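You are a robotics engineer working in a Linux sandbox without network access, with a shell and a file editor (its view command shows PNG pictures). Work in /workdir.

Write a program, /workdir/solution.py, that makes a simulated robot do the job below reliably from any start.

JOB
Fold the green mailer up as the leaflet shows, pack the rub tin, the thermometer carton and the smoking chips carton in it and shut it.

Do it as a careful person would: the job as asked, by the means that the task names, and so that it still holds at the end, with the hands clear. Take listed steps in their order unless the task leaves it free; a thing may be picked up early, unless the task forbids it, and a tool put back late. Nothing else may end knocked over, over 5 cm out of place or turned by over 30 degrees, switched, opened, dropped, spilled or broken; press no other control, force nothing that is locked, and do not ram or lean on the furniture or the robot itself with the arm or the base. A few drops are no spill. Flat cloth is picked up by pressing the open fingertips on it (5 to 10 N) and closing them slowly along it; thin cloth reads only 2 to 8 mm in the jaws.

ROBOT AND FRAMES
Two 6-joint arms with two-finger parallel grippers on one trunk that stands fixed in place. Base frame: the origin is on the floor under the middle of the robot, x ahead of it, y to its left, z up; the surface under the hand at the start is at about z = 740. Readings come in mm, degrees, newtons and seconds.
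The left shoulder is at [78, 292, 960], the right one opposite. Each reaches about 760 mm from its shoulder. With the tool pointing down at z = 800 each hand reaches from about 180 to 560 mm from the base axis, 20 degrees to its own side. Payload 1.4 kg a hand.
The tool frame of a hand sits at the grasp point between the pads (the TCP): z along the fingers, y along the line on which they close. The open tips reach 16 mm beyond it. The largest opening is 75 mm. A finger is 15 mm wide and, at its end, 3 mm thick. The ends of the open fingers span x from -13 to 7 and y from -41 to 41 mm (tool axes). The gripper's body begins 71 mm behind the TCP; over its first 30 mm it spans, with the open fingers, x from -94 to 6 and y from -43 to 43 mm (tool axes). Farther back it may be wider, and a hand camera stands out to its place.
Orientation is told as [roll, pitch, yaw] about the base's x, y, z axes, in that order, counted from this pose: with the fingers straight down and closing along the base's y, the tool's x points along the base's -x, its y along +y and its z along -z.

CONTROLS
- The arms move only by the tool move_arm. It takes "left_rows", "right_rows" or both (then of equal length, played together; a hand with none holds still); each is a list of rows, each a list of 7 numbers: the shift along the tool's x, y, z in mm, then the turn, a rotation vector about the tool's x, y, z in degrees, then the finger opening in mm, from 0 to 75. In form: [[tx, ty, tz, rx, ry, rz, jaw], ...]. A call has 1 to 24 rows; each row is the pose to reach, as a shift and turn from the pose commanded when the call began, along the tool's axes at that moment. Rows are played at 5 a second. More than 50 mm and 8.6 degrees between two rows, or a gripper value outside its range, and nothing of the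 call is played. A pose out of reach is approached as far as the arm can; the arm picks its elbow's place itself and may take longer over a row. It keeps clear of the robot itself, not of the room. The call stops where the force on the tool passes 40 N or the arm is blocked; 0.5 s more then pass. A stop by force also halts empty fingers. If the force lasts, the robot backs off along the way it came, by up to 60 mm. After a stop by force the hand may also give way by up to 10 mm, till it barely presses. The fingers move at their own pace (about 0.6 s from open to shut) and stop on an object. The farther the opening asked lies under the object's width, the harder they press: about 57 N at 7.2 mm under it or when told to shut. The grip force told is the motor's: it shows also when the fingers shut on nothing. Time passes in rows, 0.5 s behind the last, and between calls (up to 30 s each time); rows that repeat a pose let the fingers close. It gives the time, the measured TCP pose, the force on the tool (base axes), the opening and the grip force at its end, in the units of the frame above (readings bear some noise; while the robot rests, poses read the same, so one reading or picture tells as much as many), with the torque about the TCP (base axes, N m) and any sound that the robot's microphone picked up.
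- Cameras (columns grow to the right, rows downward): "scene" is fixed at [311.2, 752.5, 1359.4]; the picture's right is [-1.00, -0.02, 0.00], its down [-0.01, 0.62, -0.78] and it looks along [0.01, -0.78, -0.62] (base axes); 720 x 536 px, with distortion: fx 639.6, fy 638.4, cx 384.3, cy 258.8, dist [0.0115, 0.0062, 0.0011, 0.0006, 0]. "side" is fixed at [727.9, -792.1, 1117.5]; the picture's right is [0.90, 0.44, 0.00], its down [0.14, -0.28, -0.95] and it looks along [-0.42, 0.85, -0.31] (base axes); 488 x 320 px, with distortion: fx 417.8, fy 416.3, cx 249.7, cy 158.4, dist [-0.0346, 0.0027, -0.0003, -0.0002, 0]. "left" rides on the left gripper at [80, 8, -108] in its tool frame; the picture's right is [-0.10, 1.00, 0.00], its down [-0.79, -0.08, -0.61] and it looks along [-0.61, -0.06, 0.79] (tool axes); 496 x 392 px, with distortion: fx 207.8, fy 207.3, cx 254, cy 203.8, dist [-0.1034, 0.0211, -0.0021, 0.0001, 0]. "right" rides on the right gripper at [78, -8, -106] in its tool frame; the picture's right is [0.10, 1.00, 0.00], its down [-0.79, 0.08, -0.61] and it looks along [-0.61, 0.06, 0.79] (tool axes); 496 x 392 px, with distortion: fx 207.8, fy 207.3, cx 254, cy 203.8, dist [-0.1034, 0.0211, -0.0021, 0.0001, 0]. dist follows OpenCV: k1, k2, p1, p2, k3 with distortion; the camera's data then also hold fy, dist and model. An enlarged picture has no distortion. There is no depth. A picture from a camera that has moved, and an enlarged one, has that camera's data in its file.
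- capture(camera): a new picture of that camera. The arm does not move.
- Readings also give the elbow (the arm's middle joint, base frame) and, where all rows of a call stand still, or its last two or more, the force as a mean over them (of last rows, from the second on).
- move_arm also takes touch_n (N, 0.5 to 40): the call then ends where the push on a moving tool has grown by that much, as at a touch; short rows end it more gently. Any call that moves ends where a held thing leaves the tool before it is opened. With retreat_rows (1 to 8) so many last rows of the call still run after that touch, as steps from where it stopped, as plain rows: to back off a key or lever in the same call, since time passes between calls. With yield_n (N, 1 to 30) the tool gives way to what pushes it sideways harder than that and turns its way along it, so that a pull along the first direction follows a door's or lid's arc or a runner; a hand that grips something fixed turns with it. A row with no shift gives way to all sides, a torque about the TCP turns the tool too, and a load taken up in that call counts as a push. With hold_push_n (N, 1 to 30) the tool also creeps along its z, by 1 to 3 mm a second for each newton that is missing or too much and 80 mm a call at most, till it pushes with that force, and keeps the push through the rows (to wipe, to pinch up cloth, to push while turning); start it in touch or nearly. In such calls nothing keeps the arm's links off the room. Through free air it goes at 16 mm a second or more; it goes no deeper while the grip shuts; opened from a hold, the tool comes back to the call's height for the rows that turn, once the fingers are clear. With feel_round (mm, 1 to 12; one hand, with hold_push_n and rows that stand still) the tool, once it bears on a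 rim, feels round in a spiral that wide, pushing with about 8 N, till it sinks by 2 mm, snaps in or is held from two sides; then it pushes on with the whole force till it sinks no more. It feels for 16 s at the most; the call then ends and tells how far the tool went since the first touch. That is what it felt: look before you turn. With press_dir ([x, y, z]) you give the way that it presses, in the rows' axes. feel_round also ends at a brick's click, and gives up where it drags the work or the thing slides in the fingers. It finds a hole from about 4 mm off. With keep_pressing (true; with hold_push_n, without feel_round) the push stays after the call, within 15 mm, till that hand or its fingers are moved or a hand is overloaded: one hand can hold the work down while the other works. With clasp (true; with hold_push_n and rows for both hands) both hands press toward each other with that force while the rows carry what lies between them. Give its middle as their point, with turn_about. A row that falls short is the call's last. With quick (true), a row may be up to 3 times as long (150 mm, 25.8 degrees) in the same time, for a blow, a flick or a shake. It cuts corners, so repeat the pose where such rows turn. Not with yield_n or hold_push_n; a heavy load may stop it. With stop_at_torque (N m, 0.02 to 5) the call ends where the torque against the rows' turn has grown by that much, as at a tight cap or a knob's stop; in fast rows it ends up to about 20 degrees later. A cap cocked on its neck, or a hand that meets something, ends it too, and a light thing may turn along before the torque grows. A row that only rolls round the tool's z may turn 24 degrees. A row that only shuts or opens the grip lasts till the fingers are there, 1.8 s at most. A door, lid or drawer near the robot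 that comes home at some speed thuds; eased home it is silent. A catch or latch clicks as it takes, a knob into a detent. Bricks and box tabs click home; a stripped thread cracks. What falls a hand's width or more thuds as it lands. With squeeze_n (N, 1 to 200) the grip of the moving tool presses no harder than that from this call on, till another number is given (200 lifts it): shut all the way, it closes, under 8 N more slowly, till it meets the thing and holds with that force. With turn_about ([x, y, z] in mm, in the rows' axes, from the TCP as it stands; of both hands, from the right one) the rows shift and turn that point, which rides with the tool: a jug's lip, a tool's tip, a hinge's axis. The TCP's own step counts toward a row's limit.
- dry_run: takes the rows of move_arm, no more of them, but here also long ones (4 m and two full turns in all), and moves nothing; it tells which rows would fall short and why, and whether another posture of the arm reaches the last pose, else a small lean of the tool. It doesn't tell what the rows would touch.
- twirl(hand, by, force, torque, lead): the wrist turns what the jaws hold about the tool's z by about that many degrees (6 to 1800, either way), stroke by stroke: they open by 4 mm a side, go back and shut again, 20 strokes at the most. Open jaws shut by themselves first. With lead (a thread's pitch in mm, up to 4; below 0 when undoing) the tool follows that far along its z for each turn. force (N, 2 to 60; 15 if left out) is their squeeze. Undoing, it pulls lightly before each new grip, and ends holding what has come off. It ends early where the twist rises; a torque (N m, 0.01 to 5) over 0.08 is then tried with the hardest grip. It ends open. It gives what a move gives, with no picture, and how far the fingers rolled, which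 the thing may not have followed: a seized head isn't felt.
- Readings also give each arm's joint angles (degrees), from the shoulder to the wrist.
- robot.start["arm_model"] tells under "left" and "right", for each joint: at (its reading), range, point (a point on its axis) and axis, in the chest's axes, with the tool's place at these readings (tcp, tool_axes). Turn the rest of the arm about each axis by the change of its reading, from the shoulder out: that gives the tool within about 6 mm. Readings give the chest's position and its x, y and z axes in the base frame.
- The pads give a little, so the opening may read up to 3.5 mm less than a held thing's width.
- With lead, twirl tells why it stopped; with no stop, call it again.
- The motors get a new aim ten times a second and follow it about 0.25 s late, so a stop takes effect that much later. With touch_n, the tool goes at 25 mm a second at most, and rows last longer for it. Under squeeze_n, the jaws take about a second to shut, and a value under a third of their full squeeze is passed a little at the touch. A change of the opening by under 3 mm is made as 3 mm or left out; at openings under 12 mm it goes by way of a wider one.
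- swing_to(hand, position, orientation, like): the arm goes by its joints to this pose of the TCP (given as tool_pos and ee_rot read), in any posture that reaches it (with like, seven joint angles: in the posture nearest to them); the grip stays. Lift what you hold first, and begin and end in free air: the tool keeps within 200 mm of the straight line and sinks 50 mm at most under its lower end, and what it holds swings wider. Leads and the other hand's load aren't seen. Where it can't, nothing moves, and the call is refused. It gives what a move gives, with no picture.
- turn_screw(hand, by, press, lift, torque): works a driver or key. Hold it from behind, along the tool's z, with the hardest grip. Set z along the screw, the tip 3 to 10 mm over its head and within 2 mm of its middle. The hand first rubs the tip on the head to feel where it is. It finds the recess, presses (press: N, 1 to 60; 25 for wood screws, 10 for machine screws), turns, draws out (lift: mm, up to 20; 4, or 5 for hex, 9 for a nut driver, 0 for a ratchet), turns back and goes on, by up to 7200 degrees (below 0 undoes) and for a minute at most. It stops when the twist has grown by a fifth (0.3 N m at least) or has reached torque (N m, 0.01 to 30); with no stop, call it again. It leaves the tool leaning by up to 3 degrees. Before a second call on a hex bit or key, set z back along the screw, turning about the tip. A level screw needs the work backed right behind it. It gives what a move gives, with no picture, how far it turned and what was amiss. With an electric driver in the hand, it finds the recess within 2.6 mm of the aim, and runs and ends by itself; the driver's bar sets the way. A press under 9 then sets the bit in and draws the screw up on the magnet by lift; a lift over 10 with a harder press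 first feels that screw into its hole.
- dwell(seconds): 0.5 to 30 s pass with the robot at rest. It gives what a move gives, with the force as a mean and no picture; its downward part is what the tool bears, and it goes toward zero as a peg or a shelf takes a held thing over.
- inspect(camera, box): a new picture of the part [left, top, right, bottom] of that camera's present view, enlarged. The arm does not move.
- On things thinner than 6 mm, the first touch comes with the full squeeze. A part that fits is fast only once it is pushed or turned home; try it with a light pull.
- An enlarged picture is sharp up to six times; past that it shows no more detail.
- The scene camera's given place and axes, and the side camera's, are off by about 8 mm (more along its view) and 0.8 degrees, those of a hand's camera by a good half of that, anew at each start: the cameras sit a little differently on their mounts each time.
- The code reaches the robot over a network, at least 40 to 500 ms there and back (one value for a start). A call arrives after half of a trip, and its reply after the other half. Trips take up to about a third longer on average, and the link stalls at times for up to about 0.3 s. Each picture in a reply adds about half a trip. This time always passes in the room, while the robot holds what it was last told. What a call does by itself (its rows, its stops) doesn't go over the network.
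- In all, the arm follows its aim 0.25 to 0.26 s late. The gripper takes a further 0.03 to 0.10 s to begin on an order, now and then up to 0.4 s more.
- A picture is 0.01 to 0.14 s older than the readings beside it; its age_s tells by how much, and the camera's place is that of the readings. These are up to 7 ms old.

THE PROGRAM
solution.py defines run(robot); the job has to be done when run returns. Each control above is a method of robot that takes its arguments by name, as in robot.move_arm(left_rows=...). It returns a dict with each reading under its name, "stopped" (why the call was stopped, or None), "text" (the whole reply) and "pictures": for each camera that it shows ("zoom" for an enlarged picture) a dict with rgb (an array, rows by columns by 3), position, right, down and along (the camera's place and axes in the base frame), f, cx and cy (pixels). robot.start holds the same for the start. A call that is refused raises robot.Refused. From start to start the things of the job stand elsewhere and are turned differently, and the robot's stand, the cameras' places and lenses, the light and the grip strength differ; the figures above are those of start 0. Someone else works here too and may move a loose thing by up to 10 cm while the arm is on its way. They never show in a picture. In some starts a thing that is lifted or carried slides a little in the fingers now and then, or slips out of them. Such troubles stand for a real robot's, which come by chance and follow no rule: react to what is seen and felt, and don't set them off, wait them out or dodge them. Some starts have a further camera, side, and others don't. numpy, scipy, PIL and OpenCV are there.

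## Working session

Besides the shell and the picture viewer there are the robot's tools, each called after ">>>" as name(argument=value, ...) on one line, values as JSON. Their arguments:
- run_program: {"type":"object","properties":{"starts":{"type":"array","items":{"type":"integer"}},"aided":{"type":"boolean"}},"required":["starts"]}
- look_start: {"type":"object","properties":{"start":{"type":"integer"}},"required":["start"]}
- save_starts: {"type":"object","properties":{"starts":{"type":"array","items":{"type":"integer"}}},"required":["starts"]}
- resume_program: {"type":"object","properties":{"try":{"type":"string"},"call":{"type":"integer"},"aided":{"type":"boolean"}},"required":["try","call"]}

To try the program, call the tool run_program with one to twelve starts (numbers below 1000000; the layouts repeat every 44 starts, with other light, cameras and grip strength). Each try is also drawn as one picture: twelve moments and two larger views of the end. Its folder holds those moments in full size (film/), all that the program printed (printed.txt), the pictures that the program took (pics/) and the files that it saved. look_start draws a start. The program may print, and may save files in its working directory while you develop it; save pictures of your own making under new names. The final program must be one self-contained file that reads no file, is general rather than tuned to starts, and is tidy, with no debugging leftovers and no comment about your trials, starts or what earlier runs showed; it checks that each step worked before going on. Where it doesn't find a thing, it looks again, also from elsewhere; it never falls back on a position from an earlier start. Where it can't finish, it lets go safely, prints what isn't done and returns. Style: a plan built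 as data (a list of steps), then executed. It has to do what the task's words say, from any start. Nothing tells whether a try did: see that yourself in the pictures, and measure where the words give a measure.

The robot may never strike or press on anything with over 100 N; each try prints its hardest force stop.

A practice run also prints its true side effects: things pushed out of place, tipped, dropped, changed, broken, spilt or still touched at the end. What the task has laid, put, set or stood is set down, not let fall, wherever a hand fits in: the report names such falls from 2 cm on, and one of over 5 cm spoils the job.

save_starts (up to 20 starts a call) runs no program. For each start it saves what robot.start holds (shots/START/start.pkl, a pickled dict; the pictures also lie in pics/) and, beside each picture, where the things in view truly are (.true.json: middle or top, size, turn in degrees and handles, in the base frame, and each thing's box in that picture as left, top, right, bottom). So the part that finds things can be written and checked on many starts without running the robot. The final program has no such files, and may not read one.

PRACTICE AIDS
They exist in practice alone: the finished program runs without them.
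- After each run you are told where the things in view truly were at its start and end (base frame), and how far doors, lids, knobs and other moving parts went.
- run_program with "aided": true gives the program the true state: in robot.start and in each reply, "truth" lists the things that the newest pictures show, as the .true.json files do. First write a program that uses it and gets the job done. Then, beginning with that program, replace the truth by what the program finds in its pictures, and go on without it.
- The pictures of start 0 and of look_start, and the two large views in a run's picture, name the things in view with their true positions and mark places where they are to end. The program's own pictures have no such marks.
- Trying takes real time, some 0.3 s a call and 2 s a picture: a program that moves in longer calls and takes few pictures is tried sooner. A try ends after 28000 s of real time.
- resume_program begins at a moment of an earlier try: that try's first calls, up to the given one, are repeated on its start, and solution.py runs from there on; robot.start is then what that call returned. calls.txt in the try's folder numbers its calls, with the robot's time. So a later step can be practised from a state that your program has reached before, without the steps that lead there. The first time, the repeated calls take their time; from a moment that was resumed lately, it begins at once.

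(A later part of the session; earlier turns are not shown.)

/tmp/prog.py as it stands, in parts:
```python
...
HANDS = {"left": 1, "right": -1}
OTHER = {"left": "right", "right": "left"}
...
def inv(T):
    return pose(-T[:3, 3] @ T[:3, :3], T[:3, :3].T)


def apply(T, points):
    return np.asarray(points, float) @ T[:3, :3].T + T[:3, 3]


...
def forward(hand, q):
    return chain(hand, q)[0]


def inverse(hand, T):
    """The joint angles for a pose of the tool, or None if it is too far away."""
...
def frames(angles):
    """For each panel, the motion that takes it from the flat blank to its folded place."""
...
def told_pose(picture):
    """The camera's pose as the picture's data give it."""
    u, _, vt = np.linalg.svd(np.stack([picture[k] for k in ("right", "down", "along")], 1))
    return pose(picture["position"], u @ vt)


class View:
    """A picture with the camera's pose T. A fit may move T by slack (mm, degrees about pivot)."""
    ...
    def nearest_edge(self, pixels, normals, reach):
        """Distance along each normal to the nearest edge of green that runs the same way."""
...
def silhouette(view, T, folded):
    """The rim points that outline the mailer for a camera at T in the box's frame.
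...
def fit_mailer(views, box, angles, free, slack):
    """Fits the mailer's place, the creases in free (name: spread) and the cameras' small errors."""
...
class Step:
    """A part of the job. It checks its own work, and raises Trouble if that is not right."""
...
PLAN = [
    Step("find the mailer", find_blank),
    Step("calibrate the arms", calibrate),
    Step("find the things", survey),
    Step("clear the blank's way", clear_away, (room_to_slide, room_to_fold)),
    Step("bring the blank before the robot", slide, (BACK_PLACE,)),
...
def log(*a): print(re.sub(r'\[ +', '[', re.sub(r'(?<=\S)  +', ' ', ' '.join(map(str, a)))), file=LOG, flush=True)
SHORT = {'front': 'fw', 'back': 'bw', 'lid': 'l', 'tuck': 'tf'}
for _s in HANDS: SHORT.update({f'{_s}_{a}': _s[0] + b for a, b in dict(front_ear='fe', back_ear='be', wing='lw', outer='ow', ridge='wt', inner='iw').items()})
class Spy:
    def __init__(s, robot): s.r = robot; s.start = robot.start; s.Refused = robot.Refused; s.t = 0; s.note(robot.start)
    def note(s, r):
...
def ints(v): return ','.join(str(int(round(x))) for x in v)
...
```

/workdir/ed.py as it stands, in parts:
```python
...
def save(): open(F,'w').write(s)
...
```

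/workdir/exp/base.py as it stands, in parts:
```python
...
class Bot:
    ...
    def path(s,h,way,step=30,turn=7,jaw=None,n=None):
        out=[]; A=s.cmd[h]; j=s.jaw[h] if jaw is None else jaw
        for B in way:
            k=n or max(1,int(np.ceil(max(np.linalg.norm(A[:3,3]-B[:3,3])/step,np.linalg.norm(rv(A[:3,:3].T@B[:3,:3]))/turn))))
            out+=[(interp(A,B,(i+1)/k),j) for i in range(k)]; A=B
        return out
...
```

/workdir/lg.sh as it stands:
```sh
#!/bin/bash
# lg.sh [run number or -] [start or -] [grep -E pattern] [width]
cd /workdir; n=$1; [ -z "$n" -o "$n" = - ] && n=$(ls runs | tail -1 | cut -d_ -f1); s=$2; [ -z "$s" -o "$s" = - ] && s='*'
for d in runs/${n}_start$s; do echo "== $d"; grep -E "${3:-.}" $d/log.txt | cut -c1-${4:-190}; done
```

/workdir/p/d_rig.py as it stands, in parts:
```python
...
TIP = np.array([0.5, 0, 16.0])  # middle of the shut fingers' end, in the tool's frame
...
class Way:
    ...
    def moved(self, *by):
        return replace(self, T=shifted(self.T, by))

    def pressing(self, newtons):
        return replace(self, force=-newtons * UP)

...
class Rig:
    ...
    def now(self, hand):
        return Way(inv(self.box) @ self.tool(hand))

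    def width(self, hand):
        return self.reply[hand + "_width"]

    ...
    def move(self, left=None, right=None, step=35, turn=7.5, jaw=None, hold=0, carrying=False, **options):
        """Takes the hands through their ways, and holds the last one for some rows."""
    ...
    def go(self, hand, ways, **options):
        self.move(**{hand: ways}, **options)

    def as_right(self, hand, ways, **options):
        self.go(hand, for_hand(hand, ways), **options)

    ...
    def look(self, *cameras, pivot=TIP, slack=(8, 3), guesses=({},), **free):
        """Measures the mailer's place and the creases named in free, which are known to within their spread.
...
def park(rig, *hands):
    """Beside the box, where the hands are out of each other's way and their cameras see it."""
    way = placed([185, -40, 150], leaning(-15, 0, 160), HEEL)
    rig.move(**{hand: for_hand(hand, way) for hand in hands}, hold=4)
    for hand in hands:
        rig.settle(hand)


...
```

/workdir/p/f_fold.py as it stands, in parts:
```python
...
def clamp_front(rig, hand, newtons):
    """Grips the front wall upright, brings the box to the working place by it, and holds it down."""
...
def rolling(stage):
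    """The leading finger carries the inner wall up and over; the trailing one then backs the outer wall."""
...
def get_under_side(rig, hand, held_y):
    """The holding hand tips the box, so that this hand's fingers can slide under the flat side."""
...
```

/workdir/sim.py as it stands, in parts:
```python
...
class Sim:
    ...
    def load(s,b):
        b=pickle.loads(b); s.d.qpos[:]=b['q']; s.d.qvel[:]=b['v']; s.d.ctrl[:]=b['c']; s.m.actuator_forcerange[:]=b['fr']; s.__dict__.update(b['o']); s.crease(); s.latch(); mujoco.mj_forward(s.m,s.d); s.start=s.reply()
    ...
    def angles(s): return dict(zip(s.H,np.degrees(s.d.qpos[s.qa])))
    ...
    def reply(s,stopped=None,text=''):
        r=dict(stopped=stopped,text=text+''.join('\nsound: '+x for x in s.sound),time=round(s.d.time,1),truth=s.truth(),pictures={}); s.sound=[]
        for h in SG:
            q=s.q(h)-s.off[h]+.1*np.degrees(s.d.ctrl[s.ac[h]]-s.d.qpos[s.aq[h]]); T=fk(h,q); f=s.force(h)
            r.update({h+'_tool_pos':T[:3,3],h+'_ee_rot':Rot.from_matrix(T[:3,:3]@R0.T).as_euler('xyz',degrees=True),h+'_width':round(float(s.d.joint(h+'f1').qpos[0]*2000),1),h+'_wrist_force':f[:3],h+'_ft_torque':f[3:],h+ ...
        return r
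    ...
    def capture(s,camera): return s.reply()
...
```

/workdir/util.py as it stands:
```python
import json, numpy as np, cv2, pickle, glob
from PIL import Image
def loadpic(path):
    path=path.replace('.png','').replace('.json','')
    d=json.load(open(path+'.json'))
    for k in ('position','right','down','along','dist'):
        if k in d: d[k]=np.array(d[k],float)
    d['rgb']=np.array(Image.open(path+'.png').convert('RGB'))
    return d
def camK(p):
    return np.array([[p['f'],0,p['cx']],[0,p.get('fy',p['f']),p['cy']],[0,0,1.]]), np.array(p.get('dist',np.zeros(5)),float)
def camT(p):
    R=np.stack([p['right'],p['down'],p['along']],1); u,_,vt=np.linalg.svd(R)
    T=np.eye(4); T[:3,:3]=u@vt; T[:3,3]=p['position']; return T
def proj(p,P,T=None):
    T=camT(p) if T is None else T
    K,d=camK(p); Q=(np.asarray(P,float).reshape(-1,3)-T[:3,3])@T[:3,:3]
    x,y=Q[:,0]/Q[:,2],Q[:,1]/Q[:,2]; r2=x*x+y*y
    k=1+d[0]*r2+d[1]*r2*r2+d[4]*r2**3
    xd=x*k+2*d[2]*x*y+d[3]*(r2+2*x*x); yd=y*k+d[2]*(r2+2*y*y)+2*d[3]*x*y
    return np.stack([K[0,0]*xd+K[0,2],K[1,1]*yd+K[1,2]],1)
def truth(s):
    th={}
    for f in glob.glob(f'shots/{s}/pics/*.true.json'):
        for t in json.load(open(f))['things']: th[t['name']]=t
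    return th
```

```bash
cd /workdir && grep -v '^$' runs/034_start16/log.txt | tail -22 | cut -c1-200; echo; grep -B8 -A3 click runs/041_start16/log.txt | cut -c1-200
```

```text
2 r 187,-2,82 e -2,-2,-1 F 2,4,0 w0 M[404, 6, 742] y-87 t0 lbe=88 riw=8 lfe=87 rwt=9 bw=88 row=32 fw=88
4 r 84,-2,127 e -5,-2,1 F 1,0,0 w40 M[404, 6, 742] y-87 t0 lbe=88 riw=6 lfe=87 rwt=7 row=88 rfe=89 bw=88
5 r 50,-2,113 e -4,-2,3 F 1,0,2 w72 M[404, 7, 742] y-87 t0 lbe=88 riw=14 rwt=35 lfe=87 row=90 rfe=90 rbe=90
6 r 42,-4,76 e 1,-4,-2 F 1,-1,2 w61 M[404, 7, 742] y-87 t0 lbe=88 rwt=80 riw=12 lfe=87 rfe=90 row=90 rbe=90
M[404, 7, 742] y-87 t0 lbe=88 rwt=80 riw=12 lfe=87 rfe=90 row=90 rbe=90
7 r 45,-3,50 e 1,-3,-4 F 4,-3,3 w49 M[404, 7, 742] y-87 t0 lbe=88 riw=25 rwt=98 rfe=89 row=89 lfe=87 rbe=89 fw=88
8 r 57,-3,31 e 1,-3,-3 F 0,0,3 w37 M[404, 7, 742] y-87 t0 lbe=88 riw=51 rfe=89 row=89 rwt=98 lfe=87 rbe=89 fw=88
STOP stopped in row 4 (right hand): the held thing left the tool; the commanded pose is now the measured one
9 r 69,-4,24 e -2,-4,0 F 0,1,0 w25 M[406, 7, 742] y-88 t1 lbe=89 rfe=89 riw=81 row=89 rwt=86 rbe=89 lfe=88 fw=87
M[405, 7, 742] y-88 t1 lbe=89 rfe=89 riw=81 row=89 rwt=86 rbe=89 lfe=88 fw=87
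STOP stopped in row 5 (right hand): the held thing left the tool; the commanded pose is now the measured one
10 r 78,-3,23 e -8,-3,4 F 0,0,-1 w14 M[405, 10, 742] y-88 t0 lbe=89 rfe=90 riw=100 row=90 rwt=80 rbe=90 lfe=88 fw=87
SAVED rolled t 285.4
   >> heard: click
r 86,1,27 e -6,-2,3 F 2,-2,3 w11 M[405, 10, 742] y-87 t0 lbe=89 rfe=90 row=90 riw=100 rwt=81 rbe=90 lfe=88 bw=88
0 8 r 88,1,24 e -4,-2,1 F 4,-3,10 w12 M[405, 10, 742] y-87 t0 lbe=89 rfe=90 row=90 riw=100 rwt=81 rbe=90 lfe=88 bw=88
0 16 r 88,-5,10 e -4,-9,-14 F 1,1,10 w11 M[404, 10, 741] y-88 t0 lbe=90 rfe=90 row=90 riw=98 lfe=88 rbe=90 rwt=82 bw=88
6 16 r 92,-4,9 e 0,-7,-14 F -4,0,12 w11 M[404, 10, 741] y-88 t0 lbe=89 rfe=90 row=90 riw=98 lfe=88 rbe=90 rwt=82 bw=88
6 24 r 94,-7,7 e 2,-10,-16 F -5,1,19 w11 M[404, 10, 742] y-88 t0 lbe=89 rfe=90 row=90 riw=98 lfe=88 rbe=90 rwt=82 bw=88
0 0 r 89,-3,18 e -3,-7,-5 F 2,-2,0 w10 M[404, 7, 745] y-88 t2 lbe=90 rfe=90 row=90 riw=99 lfe=89 rbe=90 low=2 rwt=82 bw=88
M[407, 7, 742] y-86 t0 lbe=87 lfe=88 bw=88 fw=88 rwt=82 | M[407, 7, 742] y-86 t0 lbe=87 lfe=88 bw=88 fw=88 rwt=82
SAVED sider t 310.1

  settle left [ 1.1 -0.6 -1.9] [-0.5  0.7 -0.2]
  look ('right',) 194 520 dB [7.3 3.1] 3.0 fw=88~3 bw=88~1 l=0~2 [-1.2 -0.6  0.2] | M[407, 6, 741] y-86 t0 rwt=82 row=90 riw=98 lfe=88 lbe=85
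clamp r 54,-55,45 e 4,-2,-3 F 2,0,19 w3 M[408, 6, 742] y-87 t0 rfe=90 fw=88 riw=98 rwt=82 row=90 bw=88 lfe=88
  look ('left', 'scene') 425 811 dB [-3.8  0.6] 0.7 fw=88~2 bw=89~1 liw=0~2 low=-0~1 [ 0.3 -0.   0.7] [-0.4  0.1  2.8] | M[420, 2, 742] y-89 t0 rfe=90 fw=89 riw=98 rwt=82 row=90 rbe=90 bw=88 lfe=88
tipped M[423, -2, 756] y-90 t9 rfe=90 fw=89 riw=98 rwt=82 row=90 rbe=90 bw=88
4 l -86,-2,129 e 3,-2,2 F 0,4,-1 w40 M[424, -3, 742] y-90 t0 liw=6 rfe=90 lwt=7 fw=89 riw=98 rwt=82 row=90 rbe=90 low=86 lfe=89
7 l -43,-2,53 e 1,-2,-1 F -1,-2,2 w49 M[424, -3, 742] y-90 t0 liw=24 lwt=99 low=89 lfe=89 rfe=90 lbe=89 fw=89 riw=98 rwt=82 row=90 bw=88
   >> heard: click
STOP stopped in row 10 (left hand): the held thing left the tool; the commanded pose is now the measured one
10 l -81,-3,14 e 5,-3,-5 F 4,3,0 w13 M[425, -3, 742] y-90 t0 lfe=90 low=90 liw=100 lbe=90 rfe=90 lwt=81 fw=89 riw=98 rwt=82 row=90 bw=89
l -87,1,18 e 5,-2,-6 F -1,0,-3 w12 M[425, -3, 742] y-90 t0 lfe=90 low=90 liw=99 lbe=90 rfe=90 lwt=81 fw=89 riw=98 rwt=82 row=90 bw=89
```

```bash
cd /workdir && for d in runs/048_*; do echo $d $(stat -c %y $d/log.txt $d/step0.pkl $d/step6.pkl $d/film.png | cut -c12-19); done; cat p/c_vision.py | sed -n 1,215p
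```

```text
runs/048_start0 13:23:40 12:52:45 12:55:51 00:00:00
runs/048_start16 13:20:27 12:52:45 12:55:44 00:00:00
runs/048_start2 13:41:51 12:52:40 12:57:28 00:00:00
runs/048_start23 13:16:21 12:52:45 13:00:16 00:00:00
# ---------------------------------------------------------------- pictures

def sample(image, pixels):
    return ndimage.map_coordinates(image, [pixels[..., 1], pixels[..., 0]], order=1, mode="nearest")


def told_pose(picture):
    """The camera's pose as the picture's data give it."""
    u, _, vt = np.linalg.svd(np.stack([picture[k] for k in ("right", "down", "along")], 1))
    return pose(picture["position"], u @ vt)


class View:
    """A picture with the camera's pose T. A fit may move T by slack (mm, degrees about pivot)."""

    def __init__(self, picture, T, slack, pivot, from_hand):
        self.rgb, self.T, self.slack, self.pivot, self.from_hand = picture["rgb"], T, slack, pivot, from_hand
        self.focal = np.array([picture["f"], picture.get("fy", picture["f"])], float)
        self.centre = np.array([picture["cx"], picture["cy"]], float)
        self.distortion = np.array(picture.get("dist", np.zeros(5)), float)
        self.smooth = cv2.GaussianBlur(self.rgb.astype(np.float32), (0, 0), 0.7)
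        self.excess = self.smooth @ np.float32([-0.75, 1, -0.25])
        self.green = np.clip((self.excess / (self.smooth.mean(2) + 20) - 0.1) / 0.2, 0, 1)
        self.slope = np.gradient(cv2.GaussianBlur(self.green, (0, 0), 1.2))[::-1]
        light = self.smooth.max(2)
        self.dark = np.float32((light < 0.5 * np.percentile(light, 75)) & (self.green < 0.5))

    def project(self, points, T=None):
        local = apply(inv(self.T if T is None else T), points)
        x, y = (local[..., i] / np.maximum(local[..., 2], 1) for i in (0, 1))
        r2 = np.minimum(x * x + y * y, 4)
        k1, k2, p1, p2, k3 = self.distortion
        gain = 1 + r2 * (k1 + r2 * (k2 + r2 * k3))
        bent = np.stack([x * gain + 2 * p1 * x * y + p2 * (r2 + 2 * x * x),
                         y * gain + 2 * p2 * x * y + p1 * (r2 + 2 * y * y)], -1)
        return bent * self.focal + self.centre

    def rays(self, pixels):
        """In the camera's frame, with unit depth."""
        bent = (np.reshape(pixels, (-1, 1, 2)) - self.centre) / self.focal
        flat = cv2.undistortPointsIter(bent, np.eye(3), self.distortion, None, None, (3, 30, 1e-9))
        return np.c_[flat[:, 0], np.ones(len(flat))]

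    def cast(self, rays, height, T=None):
        """Where rays meet the level plane at this height."""
        T = self.T if T is None else T
        way = rays @ T[:3, :3].T
        return T[:3, 3] + way * ((height - T[2, 3]) / np.minimum(way[:, 2], -1e-3))[:, None]

    def within(self, pixels, border=3):
        return (pixels > border).all(-1) & (pixels < np.array(self.green.shape[::-1]) - 1 - border).all(-1)

    def edge_offset(self, pixels, normals):
        """How far along each normal the green ends, to a fraction of a pixel, and its contrast."""
        profile = sample(self.excess, pixels[:, None] + np.arange(-3, 3.1, 0.5)[:, None] * normals[:, None])
        inside, outside = profile[:, :2].mean(1), profile[:, -2:].mean(1)
        share = (profile - outside[:, None]) / np.maximum(inside - outside, 1)[:, None]
        return 0.5 * np.clip(share, 0, 1).sum(1) - 3.25, inside - outside

    def nearest_edge(self, pixels, normals, reach):
        """Distance along each normal to the nearest edge of green that runs the same way."""
        steps = np.arange(-reach, reach + 0.1)
        path = pixels[:, None] + steps[:, None] * normals[:, None]
        gx, gy, green = (sample(image, path) for image in (*self.slope, self.green))
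        fall = -(gx * normals[:, :1] + gy * normals[:, 1:])
        clear = (fall > np.maximum(0.07, 0.85 * np.hypot(gx, gy))) & self.within(path, 2)
        edge = (green[:, :-1] >= 0.5) & (green[:, 1:] < 0.5) & clear[:, 1:]
        coarse = steps[np.where(edge, np.abs(steps[:-1] + 0.5), 1e3).argmin(1)] + 0.5
        fine, contrast = self.edge_offset(pixels + coarse[:, None] * normals, normals)
        return coarse + fine, edge.any(1) & (contrast > 3)


def carried_by(name):
    return [] if name is None else [name] + carried_by(PANELS[name].parent)


_rims = [along_outline(np.array(panel.outline, float), 3.0) for panel in PANELS.values()]
RIM_POINTS, RIM_NORMALS = (np.vstack(part) for part in zip(*_rims))
RIM_PANELS = np.concatenate([[name] * len(rim[0]) for name, rim in zip(PANELS, _rims)])
MOVED_BY = {hinge: np.array([hinge in carried_by(name) for name in RIM_PANELS]) for hinge in PANELS}


def meets_card(eye, points, folded):
    """Whether the rays from the eye through the points meet a panel."""
    met = np.zeros(len(points), bool)
    for name, F in folded.items():
        start, way = apply(inv(F), eye), (points - eye) @ F[:3, :3]
        depth = (3.0 * (start[2] > 1.5) - start[2]) / np.where(np.abs(way[:, 2]) < 1e-6, 1e-6, way[:, 2])
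        corners = np.array(PANELS[name].outline, float)
        sides = np.roll(corners, -1, 0) - corners
        offset = (start[:2] + way[:, :2] * depth[:, None])[:, None] - corners
        met |= (depth > 0) & (sides[:, 0] * offset[..., 1] - sides[:, 1] * offset[..., 0] >= 0).all(1)
    return met


def silhouette(view, T, folded):
    """The rim points that outline the mailer for a camera at T in the box's frame.

    Gives their numbers, places, pixels, outward normals in the picture and weights.
    """
    F = np.array([folded[name] for name in RIM_PANELS])
    R, eye = F[:, :3, :3], T[:3, 3]
    above = ((eye - F[:, :3, 3]) * R[:, :, 2]).sum(1) - 1.5
    points = np.einsum("nij,nj->ni", R, np.c_[RIM_POINTS, 3.0 * (above > 0)]) + F[:, :3, 3]
    normals = np.einsum("nij,nj->ni", R[:, :, :2], RIM_NORMALS)
    tangents = np.cross(R[:, :, 2], normals)
    aside = np.cross(tangents, points - eye)
    aside *= (np.sign((aside * normals).sum(1)) / (np.linalg.norm(aside, axis=1) + 1e-9))[:, None]
    local, pixels = apply(inv(T), points), view.project(points, T)
    distance = np.linalg.norm(local, axis=1)
    index = np.flatnonzero((local[:, 2] > np.maximum(15, np.hypot(*local.T[:2]) / 1.7))
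                           & view.within(pixels) & (np.abs(above) > 0.1 * distance))
    for beyond in (1.5, 4):
        step = aside[index] * (beyond * distance[index] / view.focal[0])[:, None]
        index = index[~meets_card(eye, points[index] + step, folded)]
    points, pixels = points[index], pixels[index]
    run = view.project(points + tangents[index], T) - pixels
    scale = np.linalg.norm(run, axis=1) + 1e-9
    out = np.c_[run[:, 1], -run[:, 0]] / scale[:, None]
    out *= np.sign((out * (view.project(points + aside[index], T) - pixels)).sum(1))[:, None]
    return index, points, pixels, out, np.clip(scale, 0.2, 1.5)


@dataclass
class Fit:
    box: np.ndarray
    angles: dict
    camera_moves: list
    matched: int  # rim points that lie on an edge of green
    missed: int  # rim points that do not, though a hand's camera has them in plain view

    @property
    def score(self):
        return self.matched - self.missed

    @property
    def sound(self):
        return self.matched > 80 and self.matched > 1.5 * self.missed


def fit_mailer(views, box, angles, free, slack):
    """Fits the mailer's place, the creases in free (name: spread) and the cameras' small errors."""
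    first_camera = 3 + len(free)
    spread = np.r_[slack[0], slack[0], slack[1], list(free.values()),
                   [s for view in views for s in np.repeat(view.slack, 3)]]
    x = np.zeros(len(spread))

    def unpack():
        now = {**angles, **{name: angles.get(name, 0) + x[3 + i] for i, name in enumerate(free)}}
        moves = [twist(move) for move in x[first_camera:].reshape(-1, 6)]
        moves = [shifted(turned(D[:3, :3], view.pivot), D[:3, 3]) for D, view in zip(moves, views)]
        return box @ twist([x[0], x[1], 0, 0, 0, x[2]]), now, moves

    for scale in np.repeat([20, 12, 6, 3, 1.5, 0.8], 3):
        B, now, moves = unpack()
        folded = frames(now)
        normal, slope, matched, missed = np.diag(spread ** -2.0), -x / spread ** 2, 0, 0
        for i, (view, move) in enumerate(zip(views, moves)):
            T = inv(B) @ move @ view.T
            index, points, pixels, out, weight = silhouette(view, T, folded)
            if len(index) < 5:
                continue
            error, found = view.nearest_edge(pixels, out, int(2.5 * scale + 2))
            matched += (found & (np.abs(error) < 1.3)).sum()
            if view.from_hand:
                hidden = sample(view.dark, pixels - 3 * out) + sample(view.dark, pixels + 3 * out) > 0
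                missed += (~hidden & ~(found & (np.abs(error) < 3))).sum()
            gain = np.stack([((view.project(points + 0.1 * e, T) - pixels) * out).sum(1) / 0.1
                             for e in np.eye(3)], 1)
            J = np.zeros((len(index), len(x)))
            J[:, :2], J[:, 2] = gain[:, :2], np.radians(np.cross(points, gain)[:, 2])
            for column, name in enumerate(free, 3):
                panel = PANELS[name]
                F = folded[panel.parent]
                axis = F[:3, :3] @ [panel.outward[1], -panel.outward[0], 0]
                lever = points - apply(F, np.r_[panel.hinge, 1.5])
                J[:, column] = MOVED_BY[name][index] * np.radians(np.cross(lever, gain) @ axis)
            gain = gain @ B[:3, :3].T
            column = first_camera + 6 * i
            J[:, column:column + 6] = -np.c_[gain, np.radians(np.cross(apply(B, points) - view.pivot, gain))]
            weight = found * weight / (1 + (error / scale) ** 2) ** 2 / max(scale, 1.6) ** 2
            normal += J.T @ (J * weight[:, None])
            slope += J.T @ (weight * error)
        x += np.linalg.solve(normal, slope)
    return Fit(*unpack(), int(matched), int(missed))


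def search_mailer(views, box, angles, reach, turn):
    """The place within reach and turn of box at which the mailer best fills the green in the views."""
    folded = frames(angles)
    shifts = np.arange(-reach, reach + 1, 20.0)
    shifts = np.array([(x, y, 0) for x in shifts for y in shifts])
    yaws = np.arange(-turn, turn + 1, 10.0)
    scores = np.zeros((len(yaws), len(shifts)))
    every = slice(None, None, 13)
    flat_inside, flat_outside = (np.c_[RIM_POINTS + d * RIM_NORMALS, np.full(len(RIM_POINTS), 1.5)][every]
                                 for d in (-14, 14))
    F = np.array([folded[name] for name in RIM_PANELS[every]])
    inside, outside = (np.einsum("nij,nj->ni", F[:, :3, :3], points) + F[:, :3, 3]
                       for points in (flat_inside, flat_outside))
    for view in views:
        bare = outside[~meets_card(apply(inv(box), view.T[:3, 3]), outside, folded)]
        for i, yaw in enumerate(yaws):
            for points, sign in ((inside, 1), (bare, -1)):
                pixels = view.project(apply(box, points @ rot("z", yaw).T) + shifts[:, None])
                scores[i] += sign * (sample(view.green, pixels) * view.within(pixels)).sum(1)
    i, j = np.unravel_index(scores.argmax(), scores.shape)
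    return shifted(box @ pose([0, 0, 0], rot("z", yaws[i])), shifts[j])


BLANK_POINTS, BLANK_NORMALS = along_outline(BLANK, 1.0)


def locate_camera(view, T):
    """The camera's pose in the flat blank's frame, from the guess T; None if too little is seen."""
```

```bash
cd /workdir
grep -n "capture" runs/048_start16/calls.txt | sed -n 30,75p | cut -c1-60 | tr '\n' ';'; cat penv.py
```

```text
50:50 51.5 s capture;51:51 51.6 s capture;52:52 51.7 s capture;53:53 51.9 s capture;55:55 56.0 s capture;67:67 76.0 s capture;68:68 76.1 s capture;69:69 76.3 s capture;70:70 76.4 s capture;72:72 80.7 s capture;85:85 98.7 s capture;87:87 102.9 s capture;101:101 125.6 s capture;102:102 125.7 s capture;103:103 125.9 s capture;104:104 126.0 s capture;106:106 130.3 s capture;107:107 130.5 s capture;112:112 140.2 s capture;127:127 177.9 s capture;128:128 178.0 s capture;135:135 199.0 s capture;136:136 199.1 s capture;140:140 205.9 s capture;141:141 206.1 s capture;142:142 206.2 s capture;144:144 208.7 s capture;145:145 208.8 s capture;150:150 217.5 s capture;162:162 246.5 s capture;167:167 253.7 s capture;168:168 253.8 s capture;169:169 253.9 s capture;174:174 266.2 s capture;175:175 266.3 s capture;193:193 304.3 s capture;194:194 304.5 s capture;198:198 311.1 s capture;199:199 311.2 s capture;200:200 311.4 s capture;213:213 327.3 s capture;214:214 327.4 s capture;215:215 327.5 s capture;225:225 340.1 s capture;226:226 340.3 s capture;227:227 340.4 s capture;import glob,re,json,time,pickle,sys
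def source(dev=True,files=None):
    s=''.join(open(f).read() for f in sorted(glob.glob('/workdir/p/[a-h]_*.py')))
    return re.sub(r'(?m)^(\s*)#D ?',r'\1',s) if dev else re.sub(r'(?m)^ *#D.*\n','',s)
exec(compile(source(False),'prog','exec'))
np.set_printoptions(precision=1,suppress=True,linewidth=200)
from util import loadpic,truth
```

```bash
cd /workdir && df -h . | tail -1; cat util.py | head -30; ls runs/048_start16/pics | grep png | tr '\n' ' ' | cut -c1-1900; ls runs/048_start16
```

```text
/dev/vda        252G  2.7G   79G   4% /
import json, numpy as np, cv2, pickle, glob
from PIL import Image
def loadpic(path):
    path=path.replace('.png','').replace('.json','')
    d=json.load(open(path+'.json'))
    for k in ('position','right','down','along','dist'):
        if k in d: d[k]=np.array(d[k],float)
    d['rgb']=np.array(Image.open(path+'.png').convert('RGB'))
    return d
def camK(p):
    return np.array([[p['f'],0,p['cx']],[0,p.get('fy',p['f']),p['cy']],[0,0,1.]]), np.array(p.get('dist',np.zeros(5)),float)
def camT(p):
    R=np.stack([p['right'],p['down'],p['along']],1); u,_,vt=np.linalg.svd(R)
    T=np.eye(4); T[:3,:3]=u@vt; T[:3,3]=p['position']; return T
def proj(p,P,T=None):
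    T=camT(p) if T is None else T
    K,d=camK(p); Q=(np.asarray(P,float).reshape(-1,3)-T[:3,3])@T[:3,:3]
    x,y=Q[:,0]/Q[:,2],Q[:,1]/Q[:,2]; r2=x*x+y*y
    k=1+d[0]*r2+d[1]*r2*r2+d[4]*r2**3
    xd=x*k+2*d[2]*x*y+d[3]*(r2+2*x*x); yd=y*k+d[2]*(r2+2*y*y)+2*d[3]*x*y
    return np.stack([K[0,0]*xd+K[0,2],K[1,1]*yd+K[1,2]],1)
def truth(s):
    th={}
    for f in glob.glob(f'shots/{s}/pics/*.true.json'):
        for t in json.load(open(f))['things']: th[t['name']]=t
    return th
000_left.png 000_right.png 000_scene.png 000_side.png 002_left.png 003_right.png 004_scene.png 007_left.png 008_right.png 010_left.png 011_right.png 014_left.png 015_right.png 017_left.png 018_right.png 021_scene.png 022_side.png 024_left.png 025_right.png 026_scene.png 027_side.png 029_left.png 030_right.png 033_left.png 034_right.png 035_scene.png 036_side.png 037_left.png 038_right.png 039_scene.png 052_left.png 053_right.png 054_scene.png 056_left.png 057_right.png 058_scene.png 059_side.png 061_left.png 077_left.png 078_right.png 079_scene.png 080_side.png 082_right.png 098_right.png 101_right.png 118_left.png 119_right.png 120_scene.png 121_side.png 123_left.png 124_right.png 130_right.png 150_right.png 151_scene.png 160_right.png 161_scene.png 165_left.png 166_right.png 167_scene.png 169_left.png 170_right.png 176_right.png 190_right.png 195_left.png 196_right.png 197_scene.png 202_right.png 203_scene.png 223_right.png 224_scene.png 228_left.png 229_right.png 230_scene.png 243_left.png 244_right.png 245_scene.png 255_left.png 256_right.png 257_scene.png 259_left.png 260_right.png 261_scene.png 266_right.png 292_right.png 293_scene.png 298_left.png 299_right.png 305_right.png 319_right.png 328_right.png 334_left.png 335_right.png 341_left.png 354_left.png 363_left.png 372_left.png 387_left.png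 388_right.png 394_left.png 400_left.png 401_right.png 406_right.png 425_left.png 426_right.png 428_left.png 429_right.png 435_left.png 454_left.png 455_right.png 457_left.png 458_right.png 459_scene.png 460_side.png 462_right.png 471_left.png 472_right.png 483_right.png 487_left.png 488_right.png 489_scene.png 490_side.png 492_left.png 504_left.png 505_right.png 517_left.png 520_left.png 521_right.png 522_scene.png 523_side.png 526_left.png 537_left.png 538_right.png 547_left.png 551_left.png 552_right.png 553_scene.png 554_side.png 561_left.png 562_right.png 563_scene.png
calls.txt
film
film.png
log.txt
pics
printed.txt
solution.py
step0.pkl
step1.pkl
step10.pkl
step11.pkl
step12.pkl
step13.pkl
step13r.pkl
step14.pkl
step15.pkl
step16.pkl
step17.pkl
step18.pkl
step19.pkl
step19r.pkl
step19rr.pkl
step2.pkl
step3.pkl
step4.pkl
step5.pkl
step6.pkl
step7.pkl
step8.pkl
step9.pkl
```

```bash
cd /workdir && cat > rv.py <<'EOF'
# offline views from a real run: rigof(dir,step), viewof(rig,dir,'319_right'), draw(view,box,angles,move)
from penv import *
class R0: pass
def rigof(d,step):
    r=R0(); r.__dict__.update(pickle.load(open(f'{d}/step{step}.pkl','rb'))); r.m0=pickle.load(open(f'{d}/step0.pkl','rb'))['mount']; return r
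def viewof(r,d,name):
    p=loadpic(f'{d}/pics/{name}'); cam=name.split('_')[1]
    if cam not in HANDS: return View(p,r.fixed[cam],r.fixed_slack[cam],r.box[:3,3],False)
    T=forward(cam,inverse(cam,told_pose(p)@inv(r.m0[cam]))+r.sag[cam]); return View(p,T@r.mount[cam],(2.5,.8),apply(T,TIP),True)
def draw(v,box,angles,move=np.eye(4),k=2):
    im=cv2.resize(v.rgb,None,fx=k,fy=k,interpolation=cv2.INTER_CUBIC); T=inv(box)@move@v.T
    index,points,pixels,out,w=silhouette(v,T,frames(angles)); e,f=v.nearest_edge(pixels,out,4)
    for p,ok in zip(pixels,f&(np.abs(e)<1.3)): cv2.circle(im,tuple(np.int32(np.round((p+.5)*k-.5))),1,(0,0,255) if ok else (255,0,0),-1)
    return im
EOF
cat > /tmp/t.py <<'EOF'
import sys; sys.path.insert(0,'/workdir')
from rv import *
d='runs/048_start16'; r=rigof(d,13); v=viewof(r,d,'319_right'); ims=[]
for g in (35,86,95):
    A={**r.angles,'right_front_ear':g,'right_back_ear':86}
    f=fit_mailer([v],r.box,A,dict(back=5,lid=3,right_front_ear=10,right_back_ear=10),(8,3)); print(g,f.matched,f.missed,f.angles['right_front_ear'])
    ims.append(draw(v,f.box,f.angles,f.camera_moves[0]))
from PIL import Image; Image.fromarray(np.hstack(ims[:2])).save('/tmp/o.png')
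EOF
python3 /tmp/t.py
```

```text
35 266 8 35.447394240171896
86 254 7 86.01839410833452
95 251 7 94.95089389209694
```

View /tmp/o.png

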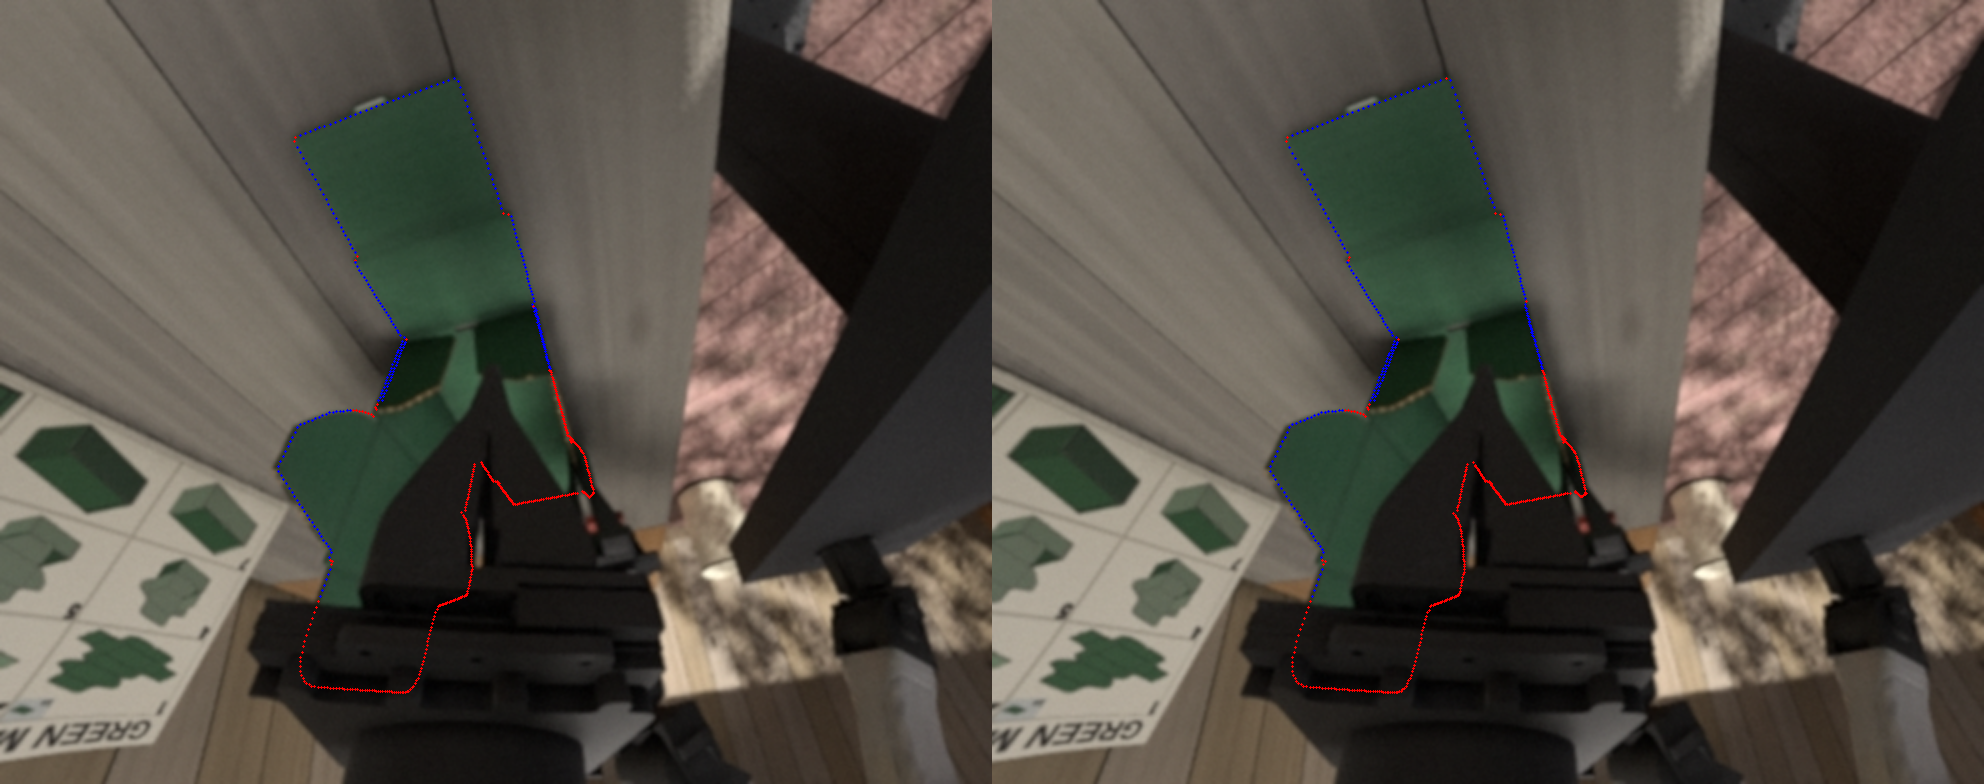

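```bash
cd /workdir && cat build.py | sed -n 1,40p; cat > x1.py <<'EOF'
def every(): return '{' + ' '.join(f'{n}={TRUTH[n]:.1f}' for n in TRUTH if n in ('fw','bw') or n[0]=='l' and n not in ('l','llw') and len(n)<4) + '}'
def tr(rig,label,hand):
    w = rig.goal[hand]; p = apply(rig.now(hand).T, w.at); F = np.array(rig.reply.get(hand + '_mean force', rig.reply[hand + '_wrist_force'])) @ rig.box[:3, :3]
    log(label, ints(p), 'e', ints(p - apply(w.T, w.at)), 'F', ints(F), f"w{rig.width(hand):.1f}/{rig.jaw[hand]:.1f} g{rig.reply[hand+'_gripper_force']:.0f}", every())
def roll_x(rig, hand):
    holder = OTHER[hand]; done = {f'{hand}_outer': 90, f'{hand}_ridge': 82, f'{hand}_inner': 98}
    park(rig, *HANDS); rig.look(*HANDS, front=4, back=4, lid=3)
    clamp_front(rig, holder, 14)
    rig.look(hand, slack=(6, 3), front=2, back=2)
    get_under_side(rig, hand, -50)
    for start, end in ((1, 12), (13, 21), (22, 24), (25, 26), (27,27), (28, 28), (29,29), (30, 30)):
        rig.as_right(hand, [rolling(third / 3) for third in range(start, end + 1)], step=14, hold=1)
        tr(rig, f"roll {end / 3:.1f}", hand)
    rig.robot.inspect(camera=hand, box=[150,120,350,280]); rig.robot.capture(camera='scene')
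    here = replace(rig.now(hand), at=rig.goal[hand].at)
    rig.go(hand, here, hold=2); tr(rig, 'relax', hand)
    for n in (8, 16, 28):
        rig.go(hand, here, jaw=0, squeeze_n=n, hold=4); tr(rig, f'sq {n}', hand)
    rig.go(hand, here, jaw=0, squeeze_n=8, hold=4); tr(rig, f'sq 8', hand)
    for n in (6, 12, 18):
        rig.go(hand, here.pressing(n), step=5, hold=2); tr(rig, f'down {n}', hand)
    rig.go(hand, here, jaw=40, hold=2); tr(rig, 'open', hand)
    rig.go(hand, here.moved(0, -30, 90)); tr(rig, 'off', hand)
PLAN[15] = Step('x', roll_x, ('left',), 1)
EOF
./build.py dev until=15 from=runs/048_start0:15 x1.py
```

```text
#!/usr/bin/env python3
# build.py final | dev [until=N] [from=RUNDIR:STEP] [extra.py]   (prints the call number to resume from)
import sys,re,glob,base64,py_compile
a=sys.argv[1:]; s=''.join(open(f).read() for f in sorted(glob.glob('/workdir/p/[a-h]_*.py')))
if a[0]=='final': s=re.sub(r'(?m)^ *#D.*\n','',s)
else:
    s=re.sub(r'(?m)^( *)#D ?',r'\1',s)+open('/workdir/p/z_dev.py').read()
    for x in a[1:]:
        if x.startswith('until='): s+=f'UNTIL={x[6:]}\n'
        elif x.startswith('from='):
            d,k=x[5:].split(':'); d=glob.glob(f'/workdir/runs/{d}')[0]; s+=f"STATE={base64.b64encode(open(f'{d}/step{k}.pkl','rb').read())!r}\n"
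            t=float(re.search(rf'(?m)^## {k} .* t=([\d.]+)',open(d+'/log.txt').read())[1])
            print('resume',d.split('/')[-1],'call',[l.split()[0] for l in open(d+'/calls.txt') if len(l.split())>1 and re.match(r'[\d.]+$',l.split()[1]) and abs(float(l.split()[1])-t)<.051])
        else: s+=open(x).read()
open('/workdir/solution.py','w').write(s); py_compile.compile('/workdir/solution.py',doraise=True); print(len(s.split('\n')),'lines')Traceback (most recent call last):
  File "/workdir/./build.py", line 11, in <module>
    d,k=x[5:].split(':'); d=glob.glob(f'/workdir/runs/{d}')[0]; s+=f"STATE={base64.b64encode(open(f'{d}/step{k}.pkl','rb').read())!r}\n"
                            ~~~~~~~~~~~~~~~~~~~~~~~~~~~~~~~^^^
IndexError: list index out of range
```

```bash
cd /workdir && ./build.py dev until=15 from=048_start0:15 x1.py
```

```text
resume 048_start0 call ['407']
2143 lines
```

>>> resume_program(try="048_start0", call=407, aided=true)

```text
start 0: the simulator could not run this start; take another
```

```bash
cd /workdir; ls runs | tail -3; ls -la runs/049* 2>/dev/null | head; sed -n 400,410p runs/048_start0/calls.txt; free -m | head -2; uptime
```

```text
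048_start16
048_start2
048_start23
400 790.2 s move_arm
401 791.8 s move_arm
402 793.2 s move_arm
403 796.9 s move_arm
404 800.0 s move_arm
405 801.6 s move_arm
406 803.0 s move_arm
407 806.7 s move_arm
408 807.0 s capture
409 807.4 s capture
410 811.7 s move_arm
               total        used        free      shared  buff/cache   available
Mem:            3984         353        3533          13         325        3630
 14:10:20 up 13:35,  0 users,  load average: 0.00, 0.00, 0.00
```

>>> resume_program(try="048_start0", call=407, aided=true)

```text
start 0: the program ran to its end; ended at 870 s after 33 calls; force stops 0; side effects: gift mailer front is still touched; picture: runs/050_start0/film.png
truly, at the start (base frame, mm): green mailer middle [237.0, -20.0, 741.0], turned -95.0 degrees; rub tin middle [345.0, 331.0, 748.0], turned 16.0 degrees; green mailer inside top [241.0, -20.0, 743.0], turned -95.0 degrees; thermometer carton middle [254.0, -349.0, 748.0], turned 124.0 degrees; smoking chips carton middle [482.0, 179.0, 748.0], turned 145.0 degrees; green mailer right back ear middle [313.0, -140.0, 741.0], turned to 0.0 degrees (shut 90.0, open 0.0); green mailer right outer wall middle [226.0, -148.0, 741.0], turned to -0.0 degrees (shut 90.0, open 0.0); green mailer right wall top middle [223.0, -187.0, 741.0], turned to -0.0 degrees (shut 90.0, open 0.0); green mailer right lid wing middle [399.0, -142.0, 741.0], turned to 0.0 degrees (shut 90.0, open 0.0); green mailer left inner wall middle [255.0, 185.0, 741.0], turned to -0.0 degrees (shut 90.0, open 0.0); green mailer left wall top middle [252.0, 147.0, 741.0], turned to -0.0 degrees (shut 90.0, open 0.0); green mailer back wall middle [324.0, -27.0, 741.0], turned to -0.0 degrees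 (shut 90.0, open 0.0); green mailer right inner wall middle [219.0, -225.0, 741.0], turned to -0.0 degrees (shut 90.0, open 0.0); green mailer left outer wall middle [248.0, 109.0, 741.0], turned to -0.0 degrees (shut 90.0, open 0.0); green mailer left back ear middle [332.0, 85.0, 741.0], turned to 0.0 degrees (shut 90.0, open 0.0); green mailer lid middle [409.0, -35.0, 741.0], turned to -0.0 degrees (shut 90.0, open 0.0)
truly, at the end (base frame, mm): green mailer middle [423.0, 0.0, 742.0], turned -87.0 degrees; rub tin middle [345.0, 383.0, 748.0], turned 91.0 degrees; green mailer inside top [427.0, 1.0, 743.0], turned -87.0 degrees; thermometer carton middle [254.0, -349.0, 748.0], turned 124.0 degrees; smoking chips carton middle [461.0, 406.0, 748.0], turned -179.0 degrees; green mailer right front ear middle [399.0, -91.0, 776.0], turned to 89.7 degrees (shut 90.0, open 0.0); green mailer front wall middle [371.0, -3.0, 777.0], turned to 88.6 degrees (shut 90.0, open 0.0); green mailer right inner wall middle [428.0, -86.0, 779.0], turned to 102.7 degrees (shut 90.0, open 0.0); green mailer right wall top middle [428.0, -90.0, 813.0], turned to 76.5 degrees (shut 90.0, open 0.0); green mailer left wall top middle [418.0, 90.0, 813.0], turned to 79.7 degrees (shut 90.0, open 0.0); green mailer right outer wall middle [428.0, -93.0, 777.0], turned to 89.8 degrees (shut 90.0, open 0.0); green mailer left front ear middle [388.0, 89.0, 776.0], turned to 89.5 degrees (shut 90.0, open 0.0); green mailer right back ear middle [456.0, -88.0, 775.0], turned to 89.5 degrees (shut 90.0, open 0.0); green mailer left lid wing middle [466.0, 111.0, 862.0], turned to -0.5 degrees (shut 90.0, open 0.0); green mailer left inner wall middle [418.0, 87.0, 779.0], turned to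 99.6 degrees (shut 90.0, open 0.0); green mailer left outer wall middle [418.0, 94.0, 777.0], turned to 89.7 degrees (shut 90.0, open 0.0)
truly, parts that move: green mailer right back ear turns from 90 (shut) to 0 (open) degrees: 0 at the start, -68.7 to 159.5 on the way, 89.5 at the end; green mailer right outer wall turns from 90 (shut) to 0 (open) degrees: -0 at the start, -0 to 90.4 on the way, 89.8 at the end; green mailer right wall top turns from 90 (shut) to 0 (open) degrees: -0 at the start, -0.1 to 94 on the way, 76.5 at the end; green mailer right lid wing turns from 90 (shut) to 0 (open) degrees: 0 at the start, 0 to 0 on the way, -0 at the end; green mailer left inner wall turns from 90 (shut) to 0 (open) degrees: -0 at the start, -0 to 111.9 on the way, 99.6 at the end; green mailer left wall top turns from 90 (shut) to 0 (open) degrees: -0 at the start, -0.3 to 98.5 on the way, 79.7 at the end; green mailer back wall turns from 90 (shut) to 0 (open) degrees: -0 at the start, -0 to 160.3 on the way, 90.9 at the end; green mailer right inner wall turns from 90 (shut) to 0 (open) degrees: -0 at the start, -0 to 109.9 on the way, 102.7 at the end
```

```bash
cd /workdir; ./lg.sh 050 0 . 200
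```

```text
== runs/050_start0
## 15 x t=806.7 {x=425 y=3 yaw=-87 rwt=76 lfe=86 rfe=90 row=90 riw=103 lbe=88 the=254,-349,748,124,0 smo=461,406,748,-179,0 rub=345,383,748,91,0}
  look lr 517/15 e 3,-3,-2 d 0,0,0 0,0,0 fw=82 bw=89 l=5 {rbe=90}
  look l 291/10 e 3,-4,-1 d 0,0,0 fw=88 bw=89 {fw=88 bw=91}
  tipped l -267,2,13 e -2,2,1 F 0,0,1 w0 {tilt=8}
roll 4.0 -83,-6,128 e 5,-1,2 F -1,2,0 w40.0/40.0 g0 {lfe=89.1 lwt=7.2 liw=6.5 lbe=88.3 low=86.9 fw=88.3 bw=90.9}
roll 7.0 -43,-8,52 e 1,-3,-2 F -2,-1,3 w49.0/49.3 g0 {lfe=89.5 lwt=98.5 liw=21.5 lbe=89.5 low=89.8 fw=88.3 bw=90.9}
roll 8.0 -55,-8,32 e 1,-3,-2 F -1,0,1 w36.9/36.4 g0 {lfe=89.5 lwt=98.4 liw=49.3 lbe=89.5 low=89.9 fw=88.3 bw=90.9}
roll 8.7 -64,-9,23 e 2,-4,-4 F -1,-1,2 w29.1/29.1 g1 {lfe=89.5 lwt=98.4 liw=62.4 lbe=89.5 low=89.9 fw=88.3 bw=90.9}
roll 9.0 -66,-9,23 e 6,-4,-1 F -1,0,4 w26.7/25.0 g10 {lfe=90.0 lwt=93.2 liw=69.0 lbe=90.1 low=90.3 fw=88.3 bw=90.9}
roll 9.3 -71,-8,22 e 5,-3,1 F -1,0,5 w21.7/21.4 g4 {lfe=89.8 lwt=78.3 liw=90.1 lbe=89.8 low=90.3 fw=88.3 bw=90.9}
roll 9.7 -75,-6,23 e 6,-1,3 F -2,-2,7 w18.0/17.5 g9 {lfe=90.8 lwt=73.1 liw=98.5 lbe=90.7 low=90.4 fw=88.2 bw=90.9}
  STOP stopped in row 2 (left hand): the held thing left the tool; the commanded pose is now the measured one
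roll 10.0 -81,-5,22 e 5,0,3 F 1,-1,6 w13.0/13.5 g5 {lfe=91.1 lwt=68.8 liw=109.0 lbe=91.3 low=90.4 fw=88.2 bw=90.9}
relax -81,-5,23 e 0,1,0 F -2,-2,0 w12.7/13.5 g4 {lfe=91.1 lwt=68.7 liw=109.4 lbe=91.2 low=90.4 fw=88.2 bw=90.9}
sq 8 -80,-4,23 e 1,1,1 F -2,-1,1 w10.2/0.0 g8 {lfe=90.0 lwt=68.3 liw=111.7 lbe=90.0 low=90.3 fw=88.2 bw=90.9}
sq 16 -80,-4,23 e 1,1,1 F -2,-1,1 w9.9/0.0 g16 {lfe=90.0 lwt=68.2 liw=111.8 lbe=90.0 low=90.3 fw=88.2 bw=90.9}
sq 28 -80,-4,23 e 1,1,1 F -3,-1,1 w9.6/0.0 g28 {lfe=89.9 lwt=68.1 liw=111.9 lbe=89.9 low=90.3 fw=88.2 bw=90.9}
sq 8 -80,-4,23 e 1,1,1 F -2,-1,0 w10.2/0.0 g8 {lfe=90.0 lwt=68.3 liw=111.6 lbe=90.0 low=90.3 fw=88.2 bw=90.9}
down 6 -80,-4,23 e 1,1,1 F -1,1,7 w10.2/0.0 g9 {lfe=90.0 lwt=69.4 liw=110.6 lbe=90.0 low=90.3 fw=88.2 bw=90.9}
   >> heard: click
down 12 -81,-6,20 e 0,0,-2 F -1,0,12 w10.2/0.0 g9 {lfe=90.0 lwt=79.6 liw=100.6 lbe=90.0 low=90.3 fw=88.2 bw=90.9}
down 18 -82,-9,10 e -1,-4,-13 F -1,2,12 w10.2/0.0 g9 {lfe=90.0 lwt=80.0 liw=100.3 lbe=90.0 low=90.3 fw=88.2 bw=90.9}
open -83,-7,17 e -2,-2,-5 F -1,-1,-2 w40.3/40.0 g0 {lfe=89.5 lwt=79.7 liw=99.6 lbe=89.5 low=89.7 fw=88.5 bw=90.9}
off -83,-36,108 e -2,-1,-5 F 1,0,-2 w40.3/40.0 g0 {lfe=89.5 lwt=79.7 liw=99.6 lbe=89.5 low=89.7 fw=88.6 bw=90.9}
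## 16 pack the thermometer carton t=870.2 {x=423 y=0 tilt=0 lfe=90 lwt=80 liw=100 low=90}
END 870.2 {x=423 yaw=-87 rwt=76 lfe=90 rfe=90 row=90 riw=103 lwt=80 liw=100 lbe=90 low=90 rbe=90 fw=89 bw=91}
```

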